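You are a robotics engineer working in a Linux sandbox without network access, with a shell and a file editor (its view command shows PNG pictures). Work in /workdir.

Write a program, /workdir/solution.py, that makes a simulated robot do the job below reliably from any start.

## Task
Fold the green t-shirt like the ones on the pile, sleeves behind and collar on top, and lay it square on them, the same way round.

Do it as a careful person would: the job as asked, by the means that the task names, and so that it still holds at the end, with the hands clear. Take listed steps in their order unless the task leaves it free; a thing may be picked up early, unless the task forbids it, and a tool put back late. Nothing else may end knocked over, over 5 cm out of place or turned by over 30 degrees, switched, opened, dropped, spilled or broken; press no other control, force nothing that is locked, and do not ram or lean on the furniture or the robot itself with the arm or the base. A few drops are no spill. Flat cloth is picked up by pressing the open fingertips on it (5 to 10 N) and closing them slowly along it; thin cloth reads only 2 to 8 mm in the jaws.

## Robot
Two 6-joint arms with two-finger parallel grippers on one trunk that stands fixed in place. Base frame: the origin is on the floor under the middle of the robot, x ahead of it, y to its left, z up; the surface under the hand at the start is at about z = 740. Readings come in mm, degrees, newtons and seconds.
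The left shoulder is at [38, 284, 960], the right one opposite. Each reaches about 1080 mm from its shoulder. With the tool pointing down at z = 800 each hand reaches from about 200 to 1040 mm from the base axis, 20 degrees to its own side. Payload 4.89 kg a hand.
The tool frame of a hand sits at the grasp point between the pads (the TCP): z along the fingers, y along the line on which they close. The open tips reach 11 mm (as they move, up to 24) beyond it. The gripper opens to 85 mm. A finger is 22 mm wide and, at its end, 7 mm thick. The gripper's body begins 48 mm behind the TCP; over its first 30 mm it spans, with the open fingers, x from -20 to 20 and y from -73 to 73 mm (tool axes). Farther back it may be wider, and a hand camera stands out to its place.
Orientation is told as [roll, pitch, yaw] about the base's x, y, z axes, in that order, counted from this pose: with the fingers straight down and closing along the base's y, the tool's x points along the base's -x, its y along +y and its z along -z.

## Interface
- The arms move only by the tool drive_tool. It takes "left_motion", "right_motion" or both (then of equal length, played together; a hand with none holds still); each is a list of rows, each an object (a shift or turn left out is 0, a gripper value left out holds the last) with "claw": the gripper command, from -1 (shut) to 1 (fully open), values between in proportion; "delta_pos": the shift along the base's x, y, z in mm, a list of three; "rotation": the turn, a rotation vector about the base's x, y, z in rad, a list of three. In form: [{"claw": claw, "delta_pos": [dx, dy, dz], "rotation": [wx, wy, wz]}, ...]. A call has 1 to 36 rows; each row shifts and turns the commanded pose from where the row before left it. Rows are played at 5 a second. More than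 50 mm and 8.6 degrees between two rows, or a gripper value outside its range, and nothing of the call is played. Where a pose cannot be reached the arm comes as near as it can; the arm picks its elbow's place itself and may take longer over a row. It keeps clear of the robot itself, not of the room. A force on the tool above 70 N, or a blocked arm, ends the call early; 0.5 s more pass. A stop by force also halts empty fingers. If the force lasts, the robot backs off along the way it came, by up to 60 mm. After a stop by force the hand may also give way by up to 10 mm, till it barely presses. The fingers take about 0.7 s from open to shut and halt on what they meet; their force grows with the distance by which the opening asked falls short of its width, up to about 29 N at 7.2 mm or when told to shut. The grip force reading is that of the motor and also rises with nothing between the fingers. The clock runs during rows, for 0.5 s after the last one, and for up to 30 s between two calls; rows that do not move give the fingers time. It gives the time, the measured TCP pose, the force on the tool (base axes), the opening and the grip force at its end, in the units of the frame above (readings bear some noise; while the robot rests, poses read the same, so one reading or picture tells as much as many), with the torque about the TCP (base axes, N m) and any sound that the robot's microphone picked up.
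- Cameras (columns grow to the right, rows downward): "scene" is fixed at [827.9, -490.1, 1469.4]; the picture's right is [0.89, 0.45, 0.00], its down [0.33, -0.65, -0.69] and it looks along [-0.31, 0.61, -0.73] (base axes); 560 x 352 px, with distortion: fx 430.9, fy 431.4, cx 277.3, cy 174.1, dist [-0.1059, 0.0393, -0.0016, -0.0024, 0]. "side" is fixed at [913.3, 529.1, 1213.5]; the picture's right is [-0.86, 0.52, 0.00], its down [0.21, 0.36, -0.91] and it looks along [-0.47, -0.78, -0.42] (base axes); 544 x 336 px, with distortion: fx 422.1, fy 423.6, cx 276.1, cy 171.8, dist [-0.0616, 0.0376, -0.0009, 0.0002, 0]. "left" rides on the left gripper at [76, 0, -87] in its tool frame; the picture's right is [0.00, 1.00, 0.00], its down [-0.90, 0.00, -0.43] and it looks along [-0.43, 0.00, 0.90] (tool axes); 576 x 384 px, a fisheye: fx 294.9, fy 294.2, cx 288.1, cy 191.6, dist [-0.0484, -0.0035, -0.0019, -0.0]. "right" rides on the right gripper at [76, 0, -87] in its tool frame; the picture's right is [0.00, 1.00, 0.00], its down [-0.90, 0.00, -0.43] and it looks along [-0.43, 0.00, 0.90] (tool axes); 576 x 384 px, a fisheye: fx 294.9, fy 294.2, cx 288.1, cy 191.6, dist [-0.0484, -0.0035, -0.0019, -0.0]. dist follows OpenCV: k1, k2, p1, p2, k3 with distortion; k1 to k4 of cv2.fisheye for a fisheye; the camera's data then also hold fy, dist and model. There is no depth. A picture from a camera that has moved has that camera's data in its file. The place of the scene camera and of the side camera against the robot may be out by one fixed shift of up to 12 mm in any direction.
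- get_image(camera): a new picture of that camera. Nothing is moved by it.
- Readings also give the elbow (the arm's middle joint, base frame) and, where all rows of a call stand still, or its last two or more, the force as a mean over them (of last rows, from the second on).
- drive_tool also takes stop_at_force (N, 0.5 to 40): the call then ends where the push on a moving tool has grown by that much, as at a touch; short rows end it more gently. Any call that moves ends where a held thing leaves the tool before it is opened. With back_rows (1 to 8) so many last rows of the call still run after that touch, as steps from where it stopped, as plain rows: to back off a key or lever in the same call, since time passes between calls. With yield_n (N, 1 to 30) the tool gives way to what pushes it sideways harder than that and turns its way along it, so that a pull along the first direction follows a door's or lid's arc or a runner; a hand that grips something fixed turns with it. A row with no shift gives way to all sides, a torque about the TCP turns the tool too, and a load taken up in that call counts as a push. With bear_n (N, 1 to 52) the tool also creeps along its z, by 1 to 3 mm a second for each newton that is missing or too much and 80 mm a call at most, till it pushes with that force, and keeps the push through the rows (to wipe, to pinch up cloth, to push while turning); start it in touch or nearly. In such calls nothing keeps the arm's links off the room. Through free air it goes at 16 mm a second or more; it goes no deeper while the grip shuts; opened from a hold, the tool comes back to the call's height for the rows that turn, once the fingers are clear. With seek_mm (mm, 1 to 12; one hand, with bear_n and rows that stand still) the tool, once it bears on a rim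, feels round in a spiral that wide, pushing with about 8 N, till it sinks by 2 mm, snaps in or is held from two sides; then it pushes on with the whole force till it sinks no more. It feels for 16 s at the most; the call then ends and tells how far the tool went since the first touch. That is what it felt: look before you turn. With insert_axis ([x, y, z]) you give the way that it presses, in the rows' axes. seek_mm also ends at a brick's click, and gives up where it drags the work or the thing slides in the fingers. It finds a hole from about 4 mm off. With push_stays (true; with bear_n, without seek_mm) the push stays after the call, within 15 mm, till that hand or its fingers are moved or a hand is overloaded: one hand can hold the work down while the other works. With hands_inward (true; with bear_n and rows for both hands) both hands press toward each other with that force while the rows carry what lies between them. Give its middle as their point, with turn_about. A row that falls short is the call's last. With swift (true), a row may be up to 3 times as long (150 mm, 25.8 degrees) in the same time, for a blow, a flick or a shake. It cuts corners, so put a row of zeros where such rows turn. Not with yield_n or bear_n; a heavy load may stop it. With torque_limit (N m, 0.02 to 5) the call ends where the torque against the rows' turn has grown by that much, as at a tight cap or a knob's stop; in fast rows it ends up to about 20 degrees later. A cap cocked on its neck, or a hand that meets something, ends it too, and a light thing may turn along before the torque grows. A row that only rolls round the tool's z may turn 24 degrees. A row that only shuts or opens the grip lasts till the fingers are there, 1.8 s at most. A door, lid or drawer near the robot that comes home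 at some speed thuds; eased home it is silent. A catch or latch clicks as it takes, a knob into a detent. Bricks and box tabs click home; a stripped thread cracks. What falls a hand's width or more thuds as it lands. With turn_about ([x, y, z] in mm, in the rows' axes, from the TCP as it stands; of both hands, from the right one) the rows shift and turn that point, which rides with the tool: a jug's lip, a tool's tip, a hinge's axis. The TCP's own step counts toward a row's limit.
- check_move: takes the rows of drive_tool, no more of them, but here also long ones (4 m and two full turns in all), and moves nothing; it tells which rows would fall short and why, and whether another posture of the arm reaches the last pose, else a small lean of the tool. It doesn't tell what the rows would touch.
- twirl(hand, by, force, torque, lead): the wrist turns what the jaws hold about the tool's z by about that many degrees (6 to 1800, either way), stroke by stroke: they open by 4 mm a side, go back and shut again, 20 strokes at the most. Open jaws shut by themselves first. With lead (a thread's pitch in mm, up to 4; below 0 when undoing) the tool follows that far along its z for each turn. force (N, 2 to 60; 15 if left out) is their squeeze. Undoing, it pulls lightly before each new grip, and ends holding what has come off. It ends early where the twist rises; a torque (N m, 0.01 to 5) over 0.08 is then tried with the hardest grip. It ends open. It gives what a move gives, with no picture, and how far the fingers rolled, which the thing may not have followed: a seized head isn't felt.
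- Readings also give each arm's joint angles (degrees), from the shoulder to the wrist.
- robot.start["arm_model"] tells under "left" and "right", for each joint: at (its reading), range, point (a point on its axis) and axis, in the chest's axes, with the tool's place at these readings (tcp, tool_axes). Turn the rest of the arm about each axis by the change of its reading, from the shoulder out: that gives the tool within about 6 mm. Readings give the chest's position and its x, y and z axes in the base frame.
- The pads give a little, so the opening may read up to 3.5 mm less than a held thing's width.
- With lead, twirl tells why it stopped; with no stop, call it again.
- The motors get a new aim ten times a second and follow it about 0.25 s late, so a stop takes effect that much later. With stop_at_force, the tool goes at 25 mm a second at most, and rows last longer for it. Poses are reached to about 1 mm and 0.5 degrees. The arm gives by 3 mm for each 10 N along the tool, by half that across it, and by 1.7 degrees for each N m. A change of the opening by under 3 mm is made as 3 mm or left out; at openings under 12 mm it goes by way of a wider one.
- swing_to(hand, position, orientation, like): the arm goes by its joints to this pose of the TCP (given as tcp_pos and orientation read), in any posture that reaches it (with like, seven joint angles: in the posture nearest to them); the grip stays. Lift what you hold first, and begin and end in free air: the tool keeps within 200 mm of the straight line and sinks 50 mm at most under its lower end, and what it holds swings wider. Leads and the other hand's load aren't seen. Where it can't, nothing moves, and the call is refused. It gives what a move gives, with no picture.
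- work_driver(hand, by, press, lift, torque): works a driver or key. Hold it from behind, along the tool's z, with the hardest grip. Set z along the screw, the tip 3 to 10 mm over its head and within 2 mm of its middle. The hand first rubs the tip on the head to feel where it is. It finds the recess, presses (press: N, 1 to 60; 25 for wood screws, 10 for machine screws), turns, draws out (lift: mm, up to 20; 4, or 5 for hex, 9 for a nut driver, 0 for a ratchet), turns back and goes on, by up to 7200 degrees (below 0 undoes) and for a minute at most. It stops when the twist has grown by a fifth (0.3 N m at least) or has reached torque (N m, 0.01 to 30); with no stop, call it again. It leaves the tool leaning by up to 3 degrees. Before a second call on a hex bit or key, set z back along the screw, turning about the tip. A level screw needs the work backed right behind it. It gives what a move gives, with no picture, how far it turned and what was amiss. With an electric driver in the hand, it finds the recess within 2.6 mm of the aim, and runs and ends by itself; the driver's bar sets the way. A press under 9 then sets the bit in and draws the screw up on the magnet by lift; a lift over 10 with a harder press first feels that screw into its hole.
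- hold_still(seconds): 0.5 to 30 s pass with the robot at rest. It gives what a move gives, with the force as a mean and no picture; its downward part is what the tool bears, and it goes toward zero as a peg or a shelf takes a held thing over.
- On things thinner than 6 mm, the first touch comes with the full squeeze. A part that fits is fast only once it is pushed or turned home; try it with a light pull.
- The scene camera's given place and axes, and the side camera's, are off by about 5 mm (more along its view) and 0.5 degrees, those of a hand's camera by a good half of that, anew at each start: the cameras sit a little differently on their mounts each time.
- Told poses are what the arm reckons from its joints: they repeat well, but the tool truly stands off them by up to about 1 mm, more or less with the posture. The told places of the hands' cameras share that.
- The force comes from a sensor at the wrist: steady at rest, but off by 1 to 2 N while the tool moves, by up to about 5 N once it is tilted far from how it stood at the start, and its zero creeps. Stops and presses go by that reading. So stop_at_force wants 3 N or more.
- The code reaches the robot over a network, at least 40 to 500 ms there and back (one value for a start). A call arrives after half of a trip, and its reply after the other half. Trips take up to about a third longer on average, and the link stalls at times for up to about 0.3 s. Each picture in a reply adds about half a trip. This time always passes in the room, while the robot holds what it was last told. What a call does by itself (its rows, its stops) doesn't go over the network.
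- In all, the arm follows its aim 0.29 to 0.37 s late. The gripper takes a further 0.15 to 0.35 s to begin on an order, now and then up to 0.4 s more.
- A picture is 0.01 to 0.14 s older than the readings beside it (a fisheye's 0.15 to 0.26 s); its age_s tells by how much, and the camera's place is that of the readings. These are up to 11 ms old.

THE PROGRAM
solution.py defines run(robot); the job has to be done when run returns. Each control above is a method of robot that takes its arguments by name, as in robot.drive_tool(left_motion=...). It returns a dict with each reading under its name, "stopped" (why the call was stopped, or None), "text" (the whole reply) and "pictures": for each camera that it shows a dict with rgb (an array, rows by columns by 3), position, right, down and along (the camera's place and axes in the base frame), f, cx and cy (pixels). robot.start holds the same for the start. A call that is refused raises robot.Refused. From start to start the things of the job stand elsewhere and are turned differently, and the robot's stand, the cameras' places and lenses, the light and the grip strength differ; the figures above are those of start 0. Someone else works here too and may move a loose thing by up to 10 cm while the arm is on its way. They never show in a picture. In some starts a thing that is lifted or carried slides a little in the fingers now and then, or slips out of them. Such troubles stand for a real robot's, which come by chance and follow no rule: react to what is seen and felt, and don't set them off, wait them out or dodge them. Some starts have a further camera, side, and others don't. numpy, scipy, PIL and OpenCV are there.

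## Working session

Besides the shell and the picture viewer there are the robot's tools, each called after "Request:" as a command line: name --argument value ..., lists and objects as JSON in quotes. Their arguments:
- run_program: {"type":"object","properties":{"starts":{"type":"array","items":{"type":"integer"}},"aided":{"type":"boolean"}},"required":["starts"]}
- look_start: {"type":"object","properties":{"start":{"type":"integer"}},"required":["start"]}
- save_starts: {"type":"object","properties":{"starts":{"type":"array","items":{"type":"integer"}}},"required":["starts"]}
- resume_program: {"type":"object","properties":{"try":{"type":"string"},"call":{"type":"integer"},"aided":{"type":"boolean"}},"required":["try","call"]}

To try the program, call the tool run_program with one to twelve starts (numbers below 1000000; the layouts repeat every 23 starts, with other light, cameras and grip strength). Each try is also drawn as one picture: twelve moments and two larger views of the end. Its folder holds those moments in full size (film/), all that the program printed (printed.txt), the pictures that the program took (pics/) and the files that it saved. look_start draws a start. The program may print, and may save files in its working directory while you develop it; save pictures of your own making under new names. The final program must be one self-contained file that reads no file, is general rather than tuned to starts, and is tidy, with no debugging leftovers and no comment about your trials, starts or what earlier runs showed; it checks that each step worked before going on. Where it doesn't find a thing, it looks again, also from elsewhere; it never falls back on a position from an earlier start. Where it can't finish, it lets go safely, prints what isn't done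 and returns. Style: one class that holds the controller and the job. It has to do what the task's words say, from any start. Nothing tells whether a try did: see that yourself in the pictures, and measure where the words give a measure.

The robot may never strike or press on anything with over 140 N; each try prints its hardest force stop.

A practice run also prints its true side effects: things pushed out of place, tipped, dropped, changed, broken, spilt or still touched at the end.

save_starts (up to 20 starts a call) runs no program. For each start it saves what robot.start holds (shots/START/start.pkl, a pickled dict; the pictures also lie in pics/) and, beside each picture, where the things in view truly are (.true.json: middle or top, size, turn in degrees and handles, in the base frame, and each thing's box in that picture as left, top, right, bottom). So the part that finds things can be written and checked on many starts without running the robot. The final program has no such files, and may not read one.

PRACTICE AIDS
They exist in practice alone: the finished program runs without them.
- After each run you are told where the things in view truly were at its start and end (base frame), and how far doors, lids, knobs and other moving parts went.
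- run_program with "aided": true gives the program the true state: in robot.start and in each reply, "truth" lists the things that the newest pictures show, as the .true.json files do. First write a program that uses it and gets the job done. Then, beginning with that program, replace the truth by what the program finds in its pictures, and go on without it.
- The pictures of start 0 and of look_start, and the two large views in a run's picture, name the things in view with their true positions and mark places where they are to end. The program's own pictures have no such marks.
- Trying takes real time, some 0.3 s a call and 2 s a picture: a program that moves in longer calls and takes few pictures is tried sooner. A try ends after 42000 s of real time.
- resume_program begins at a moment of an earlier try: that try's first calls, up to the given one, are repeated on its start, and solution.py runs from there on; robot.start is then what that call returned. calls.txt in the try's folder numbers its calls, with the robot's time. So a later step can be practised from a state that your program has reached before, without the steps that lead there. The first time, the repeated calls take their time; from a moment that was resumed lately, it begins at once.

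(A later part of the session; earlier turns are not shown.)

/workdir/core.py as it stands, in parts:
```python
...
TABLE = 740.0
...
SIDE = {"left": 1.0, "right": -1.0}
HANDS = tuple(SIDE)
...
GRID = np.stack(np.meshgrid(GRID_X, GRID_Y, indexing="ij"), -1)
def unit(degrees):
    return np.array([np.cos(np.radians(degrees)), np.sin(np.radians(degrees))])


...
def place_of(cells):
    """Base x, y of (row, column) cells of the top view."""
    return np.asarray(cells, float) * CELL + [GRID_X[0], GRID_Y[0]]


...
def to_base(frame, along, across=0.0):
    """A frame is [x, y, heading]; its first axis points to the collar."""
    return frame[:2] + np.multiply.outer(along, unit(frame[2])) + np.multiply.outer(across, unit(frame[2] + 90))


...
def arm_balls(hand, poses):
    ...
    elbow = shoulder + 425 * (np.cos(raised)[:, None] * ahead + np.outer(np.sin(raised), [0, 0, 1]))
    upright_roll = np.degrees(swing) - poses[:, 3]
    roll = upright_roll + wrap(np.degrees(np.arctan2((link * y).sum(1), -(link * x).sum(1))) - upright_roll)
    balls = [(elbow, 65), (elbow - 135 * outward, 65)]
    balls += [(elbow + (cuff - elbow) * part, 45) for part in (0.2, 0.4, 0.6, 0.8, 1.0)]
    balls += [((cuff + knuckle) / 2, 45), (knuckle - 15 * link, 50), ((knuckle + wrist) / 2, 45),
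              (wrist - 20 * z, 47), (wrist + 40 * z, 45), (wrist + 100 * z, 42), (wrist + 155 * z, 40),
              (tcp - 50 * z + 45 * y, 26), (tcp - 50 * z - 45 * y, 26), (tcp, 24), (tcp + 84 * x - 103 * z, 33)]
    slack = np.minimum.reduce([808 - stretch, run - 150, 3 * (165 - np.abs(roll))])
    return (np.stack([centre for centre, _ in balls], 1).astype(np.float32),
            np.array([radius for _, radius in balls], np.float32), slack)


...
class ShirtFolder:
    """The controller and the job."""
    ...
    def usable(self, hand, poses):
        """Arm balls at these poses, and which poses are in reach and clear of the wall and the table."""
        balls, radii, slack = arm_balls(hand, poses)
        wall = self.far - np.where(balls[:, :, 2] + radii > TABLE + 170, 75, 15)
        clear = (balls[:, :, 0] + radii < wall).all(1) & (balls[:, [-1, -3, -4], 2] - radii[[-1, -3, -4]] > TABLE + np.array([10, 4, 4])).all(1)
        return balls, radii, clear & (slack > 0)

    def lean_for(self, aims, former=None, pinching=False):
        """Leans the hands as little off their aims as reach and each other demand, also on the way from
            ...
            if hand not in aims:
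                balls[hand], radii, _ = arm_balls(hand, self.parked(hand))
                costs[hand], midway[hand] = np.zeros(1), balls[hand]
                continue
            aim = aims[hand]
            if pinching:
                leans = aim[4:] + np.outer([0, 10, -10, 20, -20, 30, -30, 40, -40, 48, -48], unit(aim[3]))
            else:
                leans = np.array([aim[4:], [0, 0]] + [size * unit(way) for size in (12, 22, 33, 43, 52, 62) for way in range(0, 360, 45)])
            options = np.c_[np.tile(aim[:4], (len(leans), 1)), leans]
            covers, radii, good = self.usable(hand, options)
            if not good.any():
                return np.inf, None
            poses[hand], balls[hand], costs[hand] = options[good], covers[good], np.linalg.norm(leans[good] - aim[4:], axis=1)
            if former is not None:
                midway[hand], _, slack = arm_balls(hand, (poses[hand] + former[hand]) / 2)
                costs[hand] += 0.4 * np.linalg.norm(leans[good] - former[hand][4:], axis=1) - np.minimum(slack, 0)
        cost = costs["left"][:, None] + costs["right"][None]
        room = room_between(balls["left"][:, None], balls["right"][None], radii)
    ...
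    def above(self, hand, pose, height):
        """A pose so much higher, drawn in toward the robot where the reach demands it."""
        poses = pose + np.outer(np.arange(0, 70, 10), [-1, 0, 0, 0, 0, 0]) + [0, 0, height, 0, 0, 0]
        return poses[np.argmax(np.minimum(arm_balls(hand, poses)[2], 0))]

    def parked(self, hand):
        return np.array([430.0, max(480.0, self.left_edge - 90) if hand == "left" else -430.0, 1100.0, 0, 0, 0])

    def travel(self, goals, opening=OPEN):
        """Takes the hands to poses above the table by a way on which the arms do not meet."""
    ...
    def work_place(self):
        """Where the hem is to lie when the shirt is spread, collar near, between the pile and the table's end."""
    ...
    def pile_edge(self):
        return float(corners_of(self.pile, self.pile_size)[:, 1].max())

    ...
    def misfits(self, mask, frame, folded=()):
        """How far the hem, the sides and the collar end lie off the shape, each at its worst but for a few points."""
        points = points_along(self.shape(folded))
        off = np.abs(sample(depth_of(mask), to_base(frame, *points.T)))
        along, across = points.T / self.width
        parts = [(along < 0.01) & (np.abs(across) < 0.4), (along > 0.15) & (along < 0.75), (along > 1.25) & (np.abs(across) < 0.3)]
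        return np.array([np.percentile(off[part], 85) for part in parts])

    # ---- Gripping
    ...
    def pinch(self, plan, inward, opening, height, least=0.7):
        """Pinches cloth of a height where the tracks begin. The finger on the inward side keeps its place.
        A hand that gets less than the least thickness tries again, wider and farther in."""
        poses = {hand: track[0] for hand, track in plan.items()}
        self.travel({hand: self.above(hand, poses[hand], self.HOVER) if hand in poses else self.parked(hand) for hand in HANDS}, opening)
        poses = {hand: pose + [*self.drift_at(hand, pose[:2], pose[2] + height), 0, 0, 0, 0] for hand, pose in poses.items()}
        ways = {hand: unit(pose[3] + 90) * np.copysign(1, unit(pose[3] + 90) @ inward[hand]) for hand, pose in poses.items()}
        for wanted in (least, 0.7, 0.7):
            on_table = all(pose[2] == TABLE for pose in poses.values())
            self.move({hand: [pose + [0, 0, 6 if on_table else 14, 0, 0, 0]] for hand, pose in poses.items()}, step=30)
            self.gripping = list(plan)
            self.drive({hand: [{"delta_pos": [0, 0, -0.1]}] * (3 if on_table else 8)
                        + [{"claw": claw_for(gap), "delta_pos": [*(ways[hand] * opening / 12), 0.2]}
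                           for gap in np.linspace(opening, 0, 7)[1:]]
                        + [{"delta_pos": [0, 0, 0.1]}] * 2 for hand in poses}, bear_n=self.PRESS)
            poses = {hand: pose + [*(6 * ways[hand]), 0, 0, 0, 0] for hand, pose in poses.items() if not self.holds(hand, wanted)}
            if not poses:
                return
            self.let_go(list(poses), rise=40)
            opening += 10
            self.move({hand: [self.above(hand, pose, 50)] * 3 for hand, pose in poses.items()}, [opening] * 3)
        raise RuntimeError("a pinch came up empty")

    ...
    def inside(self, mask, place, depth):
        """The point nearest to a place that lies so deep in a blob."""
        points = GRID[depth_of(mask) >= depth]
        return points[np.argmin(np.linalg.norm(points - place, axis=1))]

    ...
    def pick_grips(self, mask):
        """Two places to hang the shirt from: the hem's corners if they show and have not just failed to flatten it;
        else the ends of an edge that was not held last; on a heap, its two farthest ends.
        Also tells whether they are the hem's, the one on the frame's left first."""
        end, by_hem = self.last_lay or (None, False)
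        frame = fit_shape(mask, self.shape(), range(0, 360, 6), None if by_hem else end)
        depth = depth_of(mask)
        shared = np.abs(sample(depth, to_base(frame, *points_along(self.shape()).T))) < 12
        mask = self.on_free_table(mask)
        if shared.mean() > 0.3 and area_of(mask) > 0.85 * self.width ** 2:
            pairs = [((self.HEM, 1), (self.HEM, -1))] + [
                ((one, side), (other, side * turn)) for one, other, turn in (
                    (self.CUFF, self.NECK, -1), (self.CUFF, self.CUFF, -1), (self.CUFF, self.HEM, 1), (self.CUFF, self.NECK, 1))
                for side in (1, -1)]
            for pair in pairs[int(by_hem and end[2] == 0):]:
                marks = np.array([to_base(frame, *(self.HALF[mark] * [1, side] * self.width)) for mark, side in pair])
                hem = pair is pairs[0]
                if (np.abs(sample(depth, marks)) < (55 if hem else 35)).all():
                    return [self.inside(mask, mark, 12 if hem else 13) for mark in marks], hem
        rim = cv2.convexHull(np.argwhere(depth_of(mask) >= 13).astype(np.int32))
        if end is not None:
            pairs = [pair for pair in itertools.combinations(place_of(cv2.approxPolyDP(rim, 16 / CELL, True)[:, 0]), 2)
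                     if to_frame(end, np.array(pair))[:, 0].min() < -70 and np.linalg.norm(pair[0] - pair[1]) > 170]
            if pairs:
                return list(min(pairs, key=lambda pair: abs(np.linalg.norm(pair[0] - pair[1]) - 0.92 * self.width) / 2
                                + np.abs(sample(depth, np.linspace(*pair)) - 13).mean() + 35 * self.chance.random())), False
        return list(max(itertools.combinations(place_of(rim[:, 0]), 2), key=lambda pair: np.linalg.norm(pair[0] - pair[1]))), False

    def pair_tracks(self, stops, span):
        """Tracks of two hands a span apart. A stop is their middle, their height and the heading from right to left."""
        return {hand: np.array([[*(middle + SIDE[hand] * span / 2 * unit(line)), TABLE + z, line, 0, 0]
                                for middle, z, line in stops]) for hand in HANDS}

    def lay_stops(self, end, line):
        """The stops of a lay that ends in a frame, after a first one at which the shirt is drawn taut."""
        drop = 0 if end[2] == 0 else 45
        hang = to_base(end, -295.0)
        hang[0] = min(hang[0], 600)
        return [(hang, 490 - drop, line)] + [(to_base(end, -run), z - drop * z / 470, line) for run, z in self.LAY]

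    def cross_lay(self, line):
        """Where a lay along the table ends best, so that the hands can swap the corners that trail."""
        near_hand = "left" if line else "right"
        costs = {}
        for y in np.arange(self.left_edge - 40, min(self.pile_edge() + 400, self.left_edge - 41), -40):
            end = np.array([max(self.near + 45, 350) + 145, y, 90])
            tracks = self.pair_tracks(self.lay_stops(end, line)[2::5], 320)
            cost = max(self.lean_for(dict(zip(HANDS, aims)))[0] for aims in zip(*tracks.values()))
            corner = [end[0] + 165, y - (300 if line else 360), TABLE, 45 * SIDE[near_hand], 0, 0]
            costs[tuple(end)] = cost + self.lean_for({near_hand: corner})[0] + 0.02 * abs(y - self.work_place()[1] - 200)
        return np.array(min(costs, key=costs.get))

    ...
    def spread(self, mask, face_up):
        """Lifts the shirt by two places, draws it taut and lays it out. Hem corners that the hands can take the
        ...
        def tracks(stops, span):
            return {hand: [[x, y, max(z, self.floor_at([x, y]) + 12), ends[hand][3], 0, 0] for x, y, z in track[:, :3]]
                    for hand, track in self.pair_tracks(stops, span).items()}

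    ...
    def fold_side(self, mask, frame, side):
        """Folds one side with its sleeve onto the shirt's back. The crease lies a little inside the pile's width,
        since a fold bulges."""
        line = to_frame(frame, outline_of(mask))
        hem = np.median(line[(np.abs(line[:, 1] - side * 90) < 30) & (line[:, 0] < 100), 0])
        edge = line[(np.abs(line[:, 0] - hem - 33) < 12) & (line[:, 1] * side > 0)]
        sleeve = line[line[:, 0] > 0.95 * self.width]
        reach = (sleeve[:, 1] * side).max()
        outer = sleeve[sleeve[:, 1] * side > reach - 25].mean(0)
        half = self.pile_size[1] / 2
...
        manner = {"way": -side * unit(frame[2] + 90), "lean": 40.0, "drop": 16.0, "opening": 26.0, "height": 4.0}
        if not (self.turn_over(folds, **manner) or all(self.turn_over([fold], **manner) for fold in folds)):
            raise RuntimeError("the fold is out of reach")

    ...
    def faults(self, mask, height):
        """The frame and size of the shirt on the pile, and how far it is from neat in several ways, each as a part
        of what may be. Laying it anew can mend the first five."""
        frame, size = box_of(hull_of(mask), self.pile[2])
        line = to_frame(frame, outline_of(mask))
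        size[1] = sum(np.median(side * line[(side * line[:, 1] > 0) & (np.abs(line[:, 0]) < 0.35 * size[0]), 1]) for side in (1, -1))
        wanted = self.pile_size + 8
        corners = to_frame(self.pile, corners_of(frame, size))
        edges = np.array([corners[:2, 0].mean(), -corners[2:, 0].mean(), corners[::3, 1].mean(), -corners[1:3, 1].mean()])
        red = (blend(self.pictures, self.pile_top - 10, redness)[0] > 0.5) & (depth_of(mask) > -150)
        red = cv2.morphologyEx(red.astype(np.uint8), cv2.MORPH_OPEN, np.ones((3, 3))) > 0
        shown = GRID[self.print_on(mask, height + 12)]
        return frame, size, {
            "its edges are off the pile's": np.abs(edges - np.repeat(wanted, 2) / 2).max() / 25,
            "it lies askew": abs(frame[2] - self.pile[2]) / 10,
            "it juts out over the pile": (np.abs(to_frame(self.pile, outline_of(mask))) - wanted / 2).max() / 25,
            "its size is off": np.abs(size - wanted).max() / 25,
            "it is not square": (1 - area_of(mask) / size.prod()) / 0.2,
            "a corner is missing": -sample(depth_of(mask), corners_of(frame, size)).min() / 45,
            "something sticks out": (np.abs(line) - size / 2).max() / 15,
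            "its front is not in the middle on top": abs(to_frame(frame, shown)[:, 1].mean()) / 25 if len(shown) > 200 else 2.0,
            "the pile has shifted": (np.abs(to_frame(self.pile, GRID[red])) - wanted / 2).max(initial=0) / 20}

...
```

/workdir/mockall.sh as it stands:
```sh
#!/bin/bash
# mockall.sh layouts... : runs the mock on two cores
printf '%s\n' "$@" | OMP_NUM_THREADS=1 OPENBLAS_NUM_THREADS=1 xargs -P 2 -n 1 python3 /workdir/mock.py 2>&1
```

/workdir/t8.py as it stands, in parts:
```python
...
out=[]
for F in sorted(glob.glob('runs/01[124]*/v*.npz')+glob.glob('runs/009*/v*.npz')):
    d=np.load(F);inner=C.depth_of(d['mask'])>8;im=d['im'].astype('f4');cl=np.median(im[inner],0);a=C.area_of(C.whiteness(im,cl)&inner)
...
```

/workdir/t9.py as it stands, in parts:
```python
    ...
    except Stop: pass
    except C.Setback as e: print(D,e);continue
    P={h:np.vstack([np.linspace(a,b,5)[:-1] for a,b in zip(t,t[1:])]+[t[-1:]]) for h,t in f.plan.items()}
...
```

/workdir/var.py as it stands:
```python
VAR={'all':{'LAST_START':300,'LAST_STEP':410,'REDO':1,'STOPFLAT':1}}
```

```bash
cd /workdir; sed -i 's/C.Setback/RuntimeError/' t9.py; python3 - <<'E'
s=open('core.py').read()
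def rep(a,b):
    global s
    assert s.count(a)==1,a
    s=s.replace(a,b)
rep('''        clear = (balls[:, :, 0] + radii < wall).all(1) & (balls[:, [-1, -3, -4], 2] - radii[[-1, -3, -4]] > TABLE + np.array([10, 4, 4])).all(1)
        return balls, radii, clear & (slack > 0)
''','''        camera_and_knuckles = (balls[:, :, 2] - radii)[:, [-1, -3, -4]]
        clear = (balls[:, :, 0] + radii < wall).all(1) & (camera_and_knuckles > TABLE + np.array([10, 4, 4])).all(1)
        return balls, radii, clear & (slack > 0)
''')
rep('''                leans = np.array([aim[4:], [0, 0]] + [size * unit(way) for size in (12, 22, 33, 43, 52, 62) for way in range(0, 360, 45)])
''','''                leans = np.array([aim[4:], [0, 0]]
                                 + [size * unit(way) for size in (12, 22, 33, 43, 52, 62) for way in range(0, 360, 45)])
''')
rep('''        parts = [(along < 0.01) & (np.abs(across) < 0.4), (along > 0.15) & (along < 0.75), (along > 1.25) & (np.abs(across) < 0.3)]
''','''        parts = [(along < 0.01) & (np.abs(across) < 0.4), (along > 0.15) & (along < 0.75),
                 (along > 1.25) & (np.abs(across) < 0.3)]
''')
rep('''        self.travel({hand: self.above(hand, poses[hand], self.HOVER) if hand in poses else self.parked(hand) for hand in HANDS}, opening)
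''','''        self.travel({hand: self.above(hand, poses[hand], self.HOVER) if hand in poses else self.parked(hand)
                     for hand in HANDS}, opening)
''')
rep('''        return list(max(itertools.combinations(place_of(rim[:, 0]), 2), key=lambda pair: np.linalg.norm(pair[0] - pair[1]))), False
''','''        pairs = itertools.combinations(place_of(rim[:, 0]), 2)
        return list(max(pairs, key=lambda pair: np.linalg.norm(pair[0] - pair[1]))), False
''')
rep('''        folds = [(self.inside(mask, to_base(frame, outer[0], outer[1] - side * 8), 16), to_base(frame, 0.0, side * (half - 7))),
                 (to_base(frame, hem + 28.0, np.median(edge[:, 1]) - side * 16), to_base(frame, 0.0, side * (half - 10)))]
''','''        cuff = self.inside(mask, to_base(frame, outer[0], outer[1] - side * 8), 16)
        corner = to_base(frame, hem + 28.0, np.median(edge[:, 1]) - side * 16)
        folds = [(cuff, to_base(frame, 0.0, side * (half - 7))), (corner, to_base(frame, 0.0, side * (half - 10)))]
''')
rep('''        size[1] = sum(np.median(side * line[(side * line[:, 1] > 0) & (np.abs(line[:, 0]) < 0.35 * size[0]), 1]) for side in (1, -1))
''','''        sides = line[np.abs(line[:, 0]) < 0.35 * size[0], 1]
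        size[1] = np.median(sides[sides > 0]) - np.median(sides[sides < 0])
''')
open('core.py','w').write(s)
E
echo "VAR={'all':{}}" > var.py; cat core.py dev.py var.py > solution.py; time timeout 570 ./mockall.sh 3 20 12 2 6 0 1 4 | cut -c1-170
```

```text
done: the shirt lies folded on the pile
RESULT 3 stage 6 t 170 calls 60 room 25 slack 0 pile off [0. 0.] setbacks 0 cpu 39
done: the shirt lies folded on the pile
RESULT 20 stage 6 t 182 calls 66 room 23 slack 0 pile off [0. 0.] setbacks 0 cpu 40
done: the shirt lies folded on the pile
RESULT 2 stage 6 t 231 calls 84 room 24 slack 0 pile off [  5. -17.] setbacks 0 cpu 46
done: the shirt lies folded on the pile
RESULT 12 stage 6 t 203 calls 74 room 23 slack 1 pile off [ 9. -4.] setbacks 0 cpu 49
done: the shirt lies folded on the pile
RESULT 0 stage 6 t 172 calls 60 room 22 slack 0 pile off [0. 0.] setbacks 0 cpu 46
done: the shirt lies folded on the pile
RESULT 6 stage 6 t 206 calls 74 room 22 slack 0 pile off [  5. -10.] setbacks 0 cpu 60
done: the shirt lies folded on the pile
RESULT 1 stage 6 t 171 calls 60 room 23 slack 1 pile off [0. 0.] setbacks 0 cpu 38
done: the shirt lies folded on the pile
RESULT 4 stage 6 t 167 calls 60 room 18 slack 4 pile off [0. 0.] setbacks 0 cpu 34
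real	3m3.540s
user	5m26.433s
sys	0m14.326s
```

```bash
cd /workdir; time timeout 575 ./mockall.sh 5 7 8 9 10 11 13 14 15 16 17 18 19 21 22 | grep -v '^done' | cut -c1-120
```

```text
RESULT 5 stage 6 t 203 calls 74 room 23 slack 0 pile off [ 9. -2.] setbacks 0 cpu 49
RESULT 7 stage 6 t 202 calls 74 room 23 slack -1 pile off [10. -2.] setbacks 0 cpu 60
RESULT 9 stage 6 t 172 calls 60 room 19 slack 0 pile off [0. 0.] setbacks 0 cpu 42
RESULT 8 stage 6 t 206 calls 74 room 22 slack 0 pile off [  3. -11.] setbacks 0 cpu 62
RESULT 10 stage 6 t 172 calls 60 room 25 slack 3 pile off [0. 0.] setbacks 0 cpu 36
RESULT 11 stage 6 t 167 calls 60 room 18 slack 8 pile off [0. 0.] setbacks 0 cpu 31
RESULT 14 stage 6 t 172 calls 60 room 26 slack 4 pile off [0. 0.] setbacks 0 cpu 29
RESULT 13 stage 6 t 200 calls 74 room 34 slack 2 pile off [ 9. -4.] setbacks 0 cpu 45
   !! slack [172.80880423] [-125.56716765] [ 379.    9. 1185.    0.    0.    0.] [ 611.    9. 1185. -180.    0.    0.]
   !! slack [207.1284721] [-131.8167354] [359.  49. 912.   0.   0.   0.] [ 631.   49.  912. -180.    0.    0.]
   !! slack [183.13559078] [-137.88149548] [359.  79. 887.   0.   0.   0.] [ 631.   79.  887. -180.    0.    0.]
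   !! slack [159.93467772] [-143.66489311] [359. 109. 862.   0.   0.   0.] [ 631.  109.  862. -180.    0.    0.]
   !! slack [137.6679507] [-149.17616055] [359. 139. 837.   0.   0.   0.] [ 631.  139.  837. -180.    0.    0.]
   !! slack [116.50571619] [-154.42556737] [359. 169. 812.   0.   0.   0.] [ 631.  169.  812. -180.    0.    0.]
   !! slack [50.84496007] [-175.18444492] [359. 282. 760.   0.   0.   0.] [ 631.  282.  760. -180.   -6.   -0.]
   !! slack [41.17252618] [-180.6642301] [359. 304. 752.   0.   0.   0.] [ 631.  304.  752. -180.  -12.   -0.]
RESULT 15 stage 6 t 200 calls 63 room 26 slack -181 pile off [0. 0.] setbacks 0 cpu 35
RESULT 16 stage 6 t 172 calls 60 room 19 slack 1 pile off [0. 0.] setbacks 0 cpu 36
   !! slack [184.19085596] [-120.78740723] [ 400.   49. 1185.    0.    0.    0.] [ 604.   49. 1185. -180.    8.   -9.]
RESULT 17 stage 6 t 180 calls 61 room 26 slack -121 pile off [0. 0.] setbacks 0 cpu 22
   !! slack [185.28643136] [-120.64689913] [ 393.   45. 1185.    0.    0.    0.] [ 597.   45. 1185. -180.    8.   -9.]
   !! slack [58.7886656] [-162.17287847] [359. 265. 782.   0.   0.   0.] [ 631.  265.  782. -180.    6.   -6.]
   !! slack [36.0623883] [-168.77649209] [359. 318. 760.   0.   0.   0.] [ 631.  317.  760. -180.    4.  -10.]
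RESULT 18 stage 6 t 180 calls 61 room 27 slack -169 pile off [0. 0.] setbacks 0 cpu 24
RESULT 21 stage 6 t 169 calls 60 room 22 slack 4 pile off [0. 0.] setbacks 0 cpu 24
RESULT 19 stage 6 t 208 calls 74 room 23 slack 3 pile off [  1. -11.] setbacks 0 cpu 40
   !! slack [56.70293445] [-162.74869117] [359. 269. 782.   0.   0.   0.] [ 631.  269.  782. -180.    6.   -6.]
RESULT 22 stage 6 t 173 calls 60 room 25 slack -163 pile off [0. 0.] setbacks 0 cpu 28
real	5m0.843s
user	8m40.245s
sys	0m24.657s
```

```bash
cd /workdir; cat > t11.py <<'E'
import glob,re,sys,numpy as np,importlib.util,time
def load(p,n):
    sp=importlib.util.spec_from_file_location(n,p);m=importlib.util.module_from_spec(sp);sp.loader.exec_module(m);return m
class R: start={'t':0}
class Stop(Exception):pass
mods=[load('tmp/core_014.py','o'),load('core.py','n')]
seen=set()
for D in sorted(glob.glob('runs/01[124]*'),reverse=True):
    L=int(D.split('start')[1])%23
    if L in seen: continue
    seen.add(L);d=np.load(D+'/v01_u.npz');out=[]
    for C in mods:
        class F(C.ShirtFolder):
            def pinch(s,plan,*a,**k): s.plan=plan;raise Stop
        f=F(R);f.near,f.far,f.left_edge=d['table'];p=d['pile'];f.pile,f.pile_size,f.pile_top=p[:3],p[3:5],p[5];f.width=1.39*p[3];f.place=C.GRID[d['mask']].mean(0);t=time.time()
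        try: f.spread(d['mask'],False)
        except Stop: out.append(' '.join(h[0]+str(np.r_[k[0][[0,1,3,4,5]],k[-1][[0,1,3]]].round().astype(int).tolist()).replace(' ','') for h,k in f.plan.items()))
        dt=time.time()-t
    print(L,f'{dt:.0f}s','same '+out[0] if out[0]==out[1] else '\n   old '+out[0]+'\n   new '+out[1],flush=True)
E
timeout 570 python3 t11.py
```

```text
21 5s 
   old l[488,38,-65,0,0,348,228,0] r[590,-176,-65,0,0,642,228,0]
   new l[488,38,-65,0,0,348,348,0] r[590,-176,115,0,0,642,348,180]
20 9s same l[584,522,103,0,0,642,548,0] r[638,296,103,2,-10,348,548,0]
19 9s 
   old l[662,172,-47,0,0,438,244,0] r[822,-2,-47,0,0,734,244,0]
   new l[662,172,133,0,0,734,324,0] r[822,-2,133,0,0,438,324,0]
16 9s 
   old l[694,56,-55,0,0,438,234,0] r[832,-138,-55,0,0,734,234,0]
   new l[694,56,125,0,0,734,314,0] r[832,-138,125,0,0,438,314,0]
13 8s 
   old l[692,80,-53,0,0,440,254,0] r[836,-108,-53,0,0,736,254,0]
   new l[692,80,-53,0,0,440,294,0] r[836,-108,-53,0,0,736,294,0]
12 10s 
   old l[818,98,-74,0,0,536,198,0] r[884,-130,-74,0,0,832,198,0]
   new l[818,98,106,0,0,832,358,0] r[884,-130,106,0,0,536,358,0]
8 16s 
   old l[720,168,-83,0,0,536,198,0] r[750,-66,-83,0,0,832,198,0]
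   new l[720,168,97,0,0,832,358,0] r[750,-66,97,0,0,536,358,0]
7 10s 
   old l[796,44,-83,0,0,484,228,0] r[822,-184,-83,0,0,779,228,0]
   new l[796,44,97,0,0,779,308,0] r[822,-184,97,0,0,484,308,0]
6 18s 
   old l[706,82,-63,0,0,524,220,0] r[814,-128,-63,0,0,820,220,0]
   new l[706,82,117,0,0,820,260,0] r[814,-128,117,0,0,524,260,0]
5 13s 
   old l[790,42,-70,0,0,538,264,0] r[870,-180,-70,0,0,834,264,0]
   new l[790,42,110,0,0,834,264,0] r[870,-180,110,0,0,538,264,0]
3 3s 
   old l[720,356,-58,0,0,832,404,-180] r[844,160,-78,10,-47,536,404,-200]
   new l[720,356,122,0,0,832,404,0] r[844,160,82,-3,-20,536,404,-40]
2 5s 
   old l[720,18,-52,0,0,474,174,0] r[864,-166,-52,0,0,770,174,0]
   new l[720,18,-52,0,0,474,254,0] r[864,-166,-52,0,0,770,254,0]
17 2s same l[576,46,121,0,0,642,302,0] r[698,-158,121,0,0,348,302,0]
10 6s 
   old l[730,200,-70,0,0,478,168,0] r[812,-28,-70,0,0,774,168,0]
   new l[730,200,110,0,0,774,368,0] r[812,-28,110,0,0,478,368,0]
9 2s same l[678,160,145,0,0,782,396,0] r[870,24,145,-8,6,486,396,0]
4 8s 
   old l[444,248,-50,0,0,348,246,0] r[594,70,-50,0,0,642,246,0]
   new l[444,248,130,0,0,642,326,0] r[594,70,130,0,0,348,326,0]
1 8s 
   old l[686,112,-76,0,0,440,230,0] r[744,-118,-76,0,0,736,230,0]
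   new l[686,112,104,0,0,736,310,0] r[744,-118,104,0,0,440,310,0]
0 8s 
   old l[682,80,-36,0,0,488,232,0] r[874,-60,-36,0,0,784,232,0]
   new l[682,80,144,0,0,784,312,0] r[874,-60,144,0,0,488,312,0]
22 5s 
   old l[470,48,-71,0,0,348,226,0] r[544,-172,-71,0,0,642,226,0]
   new l[470,48,-71,0,0,348,346,0] r[544,-172,109,0,0,642,346,180]
18 3s 
   old l[454,26,-52,0,0,348,228,0] r[598,-160,-52,0,0,642,228,0]
   new l[454,26,-52,0,0,348,348,0] r[598,-160,128,0,0,642,348,180]
15 4s 
   old l[484,-8,-53,0,0,348,260,0] r[626,-198,-53,0,0,642,260,0]
   new l[484,-8,-53,0,0,348,300,0] r[626,-198,127,0,0,642,300,180]
14 6s 
   old l[496,42,-75,0,0,348,256,0] r[554,-180,-75,0,0,642,256,0]
   new l[496,42,-75,0,0,348,296,0] r[554,-180,-75,0,0,642,296,0]
11 8s 
   old l[436,202,-39,0,0,348,254,0] r[620,52,-39,0,0,642,254,0]
   new l[436,202,141,0,0,642,334,0] r[620,52,141,0,0,348,334,0]
```

```bash
cd /workdir; python3 - <<'E'
s=open('core.py').read()
def rep(a,b):
    global s
    assert s.count(a)==1,a
    s=s.replace(a,b)
rep('''            cost = max(self.lean_for(dict(zip(HANDS, aims)))[0] for aims in zip(*tracks.values()))
''','''            cost = max(self.lean_for({hand: [*track[stop, :3], 0, 0, 0] for hand, track in tracks.items()})[0] for stop in (0, 1))
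''')
rep("3 * (165 - np.abs(roll))])","3 * (165 - np.abs(roll)), 3 * (172 - np.abs(poses[:, 3]))])")
open('core.py','w').write(s)
E
timeout 570 python3 t11.py
```

```text
21 5s same l[488,38,-65,0,0,348,228,0] r[590,-176,-65,0,0,642,228,0]
20 8s same l[584,522,103,0,0,642,548,0] r[638,296,103,2,-10,348,548,0]
19 2s 
   old l[662,172,-47,0,0,438,244,0] r[822,-2,-47,0,0,734,244,0]
   new l[662,172,-47,0,0,438,164,0] r[822,-2,-47,0,0,734,164,0]
16 2s 
   old l[694,56,-55,0,0,438,234,0] r[832,-138,-55,0,0,734,234,0]
   new l[694,56,-55,0,0,438,154,0] r[832,-138,-55,0,0,734,154,0]
13 2s 
   old l[692,80,-53,0,0,440,254,0] r[836,-108,-53,0,0,736,254,0]
   new l[692,80,-53,0,0,440,174,0] r[836,-108,-53,0,0,736,174,0]
12 5s same l[818,98,-74,0,0,536,198,0] r[884,-130,-74,0,0,832,198,0]
8 9s same l[720,168,-83,0,0,536,198,0] r[750,-66,-83,0,0,832,198,0]
7 3s 
   old l[796,44,-83,0,0,484,228,0] r[822,-184,-83,0,0,779,228,0]
   new l[796,44,-83,0,0,484,188,0] r[822,-184,-83,0,0,779,188,0]
6 14s 
   old l[706,82,-63,0,0,524,220,0] r[814,-128,-63,0,0,820,220,0]
   new l[706,82,-63,0,0,524,260,0] r[814,-128,-63,0,0,820,260,0]
5 12s same l[790,42,-70,0,0,538,264,0] r[870,-180,-70,0,0,834,264,0]
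3 3s 
   old l[720,356,-58,0,0,832,404,-180] r[844,160,-78,10,-47,536,404,-200]
   new l[720,356,122,0,0,832,404,0] r[844,160,82,-3,-20,536,404,-40]
2 2s 
   old l[720,18,-52,0,0,474,174,0] r[864,-166,-52,0,0,770,174,0]
   new l[720,18,-52,0,0,474,214,0] r[864,-166,-52,0,0,770,214,0]
17 2s same l[576,46,121,0,0,642,302,0] r[698,-158,121,0,0,348,302,0]
10 3s 
   old l[730,200,-70,0,0,478,168,0] r[812,-28,-70,0,0,774,168,0]
   new l[730,200,-70,0,0,478,208,0] r[812,-28,-70,0,0,774,208,0]
9 2s 
   old l[678,160,145,0,0,782,396,0] r[870,24,145,-8,6,486,396,0]
   new l[678,160,-35,0,0,486,276,0] r[870,24,-35,-8,6,782,276,0]
4 3s 
   old l[444,248,-50,0,0,348,246,0] r[594,70,-50,0,0,642,246,0]
   new l[444,248,-50,0,0,348,206,0] r[594,70,-50,0,0,642,206,0]
1 5s same l[686,112,-76,0,0,440,230,0] r[744,-118,-76,0,0,736,230,0]
0 2s 
   old l[682,80,-36,0,0,488,232,0] r[874,-60,-36,0,0,784,232,0]
   new l[682,80,-36,0,0,488,192,0] r[874,-60,-36,0,0,784,192,0]
22 5s 
   old l[470,48,-71,0,0,348,226,0] r[544,-172,-71,0,0,642,226,0]
   new l[470,48,-71,0,0,348,186,0] r[544,-172,-71,0,0,642,186,0]
18 3s 
   old l[454,26,-52,0,0,348,228,0] r[598,-160,-52,0,0,642,228,0]
   new l[454,26,-52,0,0,348,188,0] r[598,-160,-52,0,0,642,188,0]
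15 3s 
   old l[484,-8,-53,0,0,348,260,0] r[626,-198,-53,0,0,642,260,0]
   new l[484,-8,-53,0,0,348,220,0] r[626,-198,-53,0,0,642,220,0]
14 6s 
   old l[496,42,-75,0,0,348,256,0] r[554,-180,-75,0,0,642,256,0]
   new l[496,42,-75,0,0,348,216,0] r[554,-180,-75,0,0,642,216,0]
11 3s 
   old l[436,202,-39,0,0,348,254,0] r[620,52,-39,0,0,642,254,0]
   new l[436,202,-39,0,0,348,214,0] r[620,52,-39,0,0,642,214,0]
```

```bash
cd /workdir; cat > t12.py <<'E'
import glob,numpy as np,core as C
class R: start={'t':0}
seen=set()
for D in sorted(glob.glob('runs/01[124]*'),reverse=True):
    L=int(D.split('start')[1])%23
    if L in seen or L not in(19,16,13,7,6,2,9,10,0,4,22,12): continue
    seen.add(L);d=np.load(D+'/v01_u.npz');f=C.ShirtFolder(R);f.near,f.far,f.left_edge=d['table'];p=d['pile'];f.pile,f.pile_size,f.pile_top=p[:3],p[3:5],p[5];f.width=1.39*p[3];line=180;o=[]
    for y in np.arange(f.left_edge - 40, min(f.pile_edge() + 400, f.left_edge - 41), -40):
        end=np.array([max(f.near + 45, 350) + 145, y, 90]);T=f.pair_tracks(f.lay_stops(end,line)[2::5],320)
        c=[f.lean_for({h:[*t[k,:3],0,0,0] for h,t in T.items()})[0] for k in(0,1)];cc=f.lean_for({'left':[end[0]+165,y-300,740,45,0,0]})[0]
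        o.append(f'{y:.0f}:{c[0]:.0f},{c[1]:.0f},{cc:.0f}')
    print(L,'wp',f.work_place().round(),'pe',round(f.pile_edge()),' '.join(o[-8:]))
E
python3 t12.py
```

```text
19 wp [844.   0.] pe -329 364:0,33,0 324:0,33,0 284:0,22,0 244:0,12,0 204:0,12,0 164:0,0,0 124:12,0,0 84:12,0,12
16 wp [844.  30.] pe -251 354:0,33,0 314:0,22,0 274:0,22,0 234:0,12,0 194:0,12,0 154:0,0,0
13 wp [848.   0.] pe -232 294:0,22,0 254:0,12,0 214:0,12,0 174:0,0,0
12 wp [945.   5.] pe -208 398:22,inf,0 358:12,inf,0 318:12,inf,0 278:12,43,0 238:12,33,12 198:12,22,12
7 wp [890.   0.] pe -272 348:12,43,0 308:12,33,0 268:12,22,0 228:12,22,0 188:12,12,0 148:22,12,12
6 wp [930.   0.] pe -379 300:12,43,0 260:12,33,0 220:12,22,12 180:12,22,12 140:24,12,12 100:24,12,22 60:34,0,33
2 wp [879.   0.] pe -391 254:12,22,0 214:12,12,0 174:12,12,0 134:12,0,12 94:22,0,12 54:22,0,22 14:33,0,33
10 wp [885.   0.] pe -316 368:12,inf,0 328:0,33,0 288:12,33,0 248:12,22,0 208:12,12,0 168:12,12,0 128:22,0,12 88:22,0,12
9 wp [895.  60.] pe -155 396:12,inf,0 356:12,43,0 316:12,33,0 276:12,33,0
4 wp [778.  15.] pe -252 446:0,55,0 406:0,45,0 366:0,34,0 326:0,12,0 286:0,12,0 246:0,0,0 206:0,0,0 166:0,0,0
0 wp [891.   0.] pe -322 352:12,43,0 312:12,33,0 272:12,22,0 232:12,22,0 192:12,12,0 152:22,12,12 112:24,0,12
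22 wp [782.   0.] pe -354 346:0,12,0 306:0,12,0 266:0,0,0 226:0,0,0 186:0,0,0 146:0,0,0 106:12,0,0 66:12,0,0
```

```bash
cd /workdir; python3 - <<'E'
s=open('core.py').read()
def rep(a,b):
    global s
    assert s.count(a)==1,a
    s=s.replace(a,b)
rep('''            cost = max(self.lean_for({hand: [*track[stop, :3], 0, 0, 0] for hand, track in tracks.items()})[0] for stop in (0, 1))
            corner = [end[0] + 165, y - (300 if line else 360), TABLE, 45 * SIDE[near_hand], 0, 0]
            costs[tuple(end)] = cost + self.lean_for({near_hand: corner})[0] + 0.02 * abs(y - self.work_place()[1] - 200)
''','''            leans = [self.lean_for({hand: [*track[stop, :3], 0, 0, 0] for hand, track in tracks.items()})[0] for stop in (0, 1)]
            corner = [end[0] + 165, y - (300 if line else 360), TABLE, 45 * SIDE[near_hand], 0, 0]
            costs[tuple(end)] = max(12, *leans) + self.lean_for({near_hand: corner})[0] + 0.02 * abs(y - liked)
''')
rep('''        costs = {}
        for y in np.arange(self.left_edge - 40''','''        costs, liked = {}, self.work_place()[1] + 230
        for y in np.arange(self.left_edge - 40''')
open('core.py','w').write(s)
E
timeout 570 python3 t11.py | grep -v same | tr -d '\n' | sed 's/\([0-9]* [0-9]*s \)/\n\1/g' | cut -c1-170
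```

```text
21 5s    old l[488,38,-65,0,0,348,228,0] r[590,-176,-65,0,0,642,228,0]   new l[488,38,-65,0,0,348,268,0] r[590,-176,-65,0,0,642,268,0]
13 2s    old l[692,80,-53,0,0,440,254,0] r[836,-108,-53,0,0,736,254,0]   new l[692,80,-53,0,0,440,214,0] r[836,-108,-53,0,0,736,214,0]
7 3s    old l[796,44,-83,0,0,484,228,0] r[822,-184,-83,0,0,779,228,0]   new l[796,44,-83,0,0,484,188,0] r[822,-184,-83,0,0,779,188,0]
6 16s    old l[706,82,-63,0,0,524,220,0] r[814,-128,-63,0,0,820,220,0]   new l[706,82,-63,0,0,524,260,0] r[814,-128,-63,0,0,820,260,0]
3 2s    old l[720,356,-58,0,0,832,404,-180] r[844,160,-78,10,-47,536,404,-200]   new l[720,356,122,0,0,832,404,0] r[844,160,82,-3,-20,536,404,-40]
2 2s    old l[720,18,-52,0,0,474,174,0] r[864,-166,-52,0,0,770,174,0]   new l[720,18,-52,0,0,474,214,0] r[864,-166,-52,0,0,770,214,0]
17 4s    old l[576,46,121,0,0,642,302,0] r[698,-158,121,0,0,348,302,0]   new l[576,46,-59,0,0,348,222,0] r[698,-158,-59,0,0,642,222,0]
10 3s    old l[730,200,-70,0,0,478,168,0] r[812,-28,-70,0,0,774,168,0]   new l[730,200,-70,0,0,478,208,0] r[812,-28,-70,0,0,774,208,0]
9 2s    old l[678,160,145,0,0,782,396,0] r[870,24,145,-8,6,486,396,0]   new l[678,160,-35,0,0,486,276,0] r[870,24,-35,-8,6,782,276,0]
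0 2s    old l[682,80,-36,0,0,488,232,0] r[874,-60,-36,0,0,784,232,0]   new l[682,80,-36,0,0,488,192,0] r[874,-60,-36,0,0,784,192,0]
15 4s    old l[484,-8,-53,0,0,348,260,0] r[626,-198,-53,0,0,642,260,0]   new l[484,-8,-53,0,0,348,220,0] r[626,-198,-53,0,0,642,220,0]
14 6s    old l[496,42,-75,0,0,348,256,0] r[554,-180,-75,0,0,642,256,0]   new l[496,42,-75,0,0,348,216,0] r[554,-180,-75,0,0,642,216,0]
```

```bash
cd /workdir; cat core.py dev.py var.py > solution.py; time timeout 575 ./mockall.sh 3 9 15 17 18 22 6 10 13 0 2 20 3x1x12 9x2x20 4x3x6 12x6x8 3f 20f | grep -v '^done' | cut -c1-140
```

```text
RESULT 3 stage 6 t 170 calls 60 room 25 slack 0 pile off [0. 0.] setbacks 0 cpu 24
RESULT 9 stage 6 t 172 calls 60 room 19 slack 0 pile off [0. 0.] setbacks 0 cpu 27
RESULT 17 stage 6 t 166 calls 60 room 26 slack 5 pile off [0. 0.] setbacks 0 cpu 20
RESULT 15 stage 6 t 169 calls 60 room 26 slack 3 pile off [0. 0.] setbacks 0 cpu 26
RESULT 18 stage 6 t 166 calls 60 room 26 slack 10 pile off [0. 0.] setbacks 0 cpu 18
RESULT 22 stage 6 t 168 calls 60 room 27 slack 2 pile off [0. 0.] setbacks 0 cpu 24
RESULT 6 stage 6 t 205 calls 74 room 23 slack 0 pile off [  5. -10.] setbacks 0 cpu 27
RESULT 10 stage 6 t 170 calls 60 room 25 slack 0 pile off [0. 0.] setbacks 0 cpu 22
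RESULT 13 stage 6 t 200 calls 74 room 26 slack 2 pile off [ 9. -4.] setbacks 0 cpu 24
RESULT 0 stage 6 t 170 calls 60 room 22 slack 0 pile off [0. 0.] setbacks 0 cpu 23
RESULT 2 stage 6 t 230 calls 84 room 24 slack 1 pile off [  5. -17.] setbacks 0 cpu 24
RESULT 20 stage 6 t 182 calls 66 room 23 slack 0 pile off [0. 0.] setbacks 0 cpu 24
RESULT 3x1x12 stage 6 t 162 calls 57 room 25 slack 0 pile off [0. 0.] setbacks 1 cpu 31
RESULT 9x2x20 stage 6 t 198 calls 69 room 21 slack 0 pile off [0. 0.] setbacks 1 cpu 30
RESULT 4x3x6 stage 6 t 187 calls 68 room 20 slack 7 pile off [0. 0.] setbacks 1 cpu 21
RESULT 3f stage 6 t 172 calls 60 room 23 slack 0 pile off [0. 0.] setbacks 0 cpu 25
RESULT 12x6x8 stage 6 t 321 calls 116 room 21 slack 0 pile off [ 9. -4.] setbacks 1 cpu 53
RESULT 20f stage 6 t 185 calls 66 room 23 slack 0 pile off [0. 0.] setbacks 0 cpu 25
real	4m5.879s
user	7m18.802s
sys	0m22.914s
```

```bash
cd /workdir; cp core.py solution.py; cp core.py tmp/core_015.py; grep -nE 'truth|open\(|VAR|np\.load|import ' solution.py; python3 - <<'E'
import ast,re
src=open('/workdir/solution.py').read();t=ast.parse(src)
names=[n.name for n in ast.walk(t) if isinstance(n,ast.FunctionDef)]
print('unused:',[n for n in names if len(re.findall(r'\b'+n+r'\b',src))<2])
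print('unused const:',[n for n in set(re.findall(r'\b[A-Z][A-Z_]{2,}\b',src)) if len(re.findall(r'\b'+n+r'\b',src))<2 and 'cv2.'+n not in src])
E
```

```text
7:import itertools
9:import cv2
10:import numpy as np
11:from scipy import ndimage, optimize
12:from scipy.spatial.transform import Rotation
unused: ['__init__']
unused const: []
```

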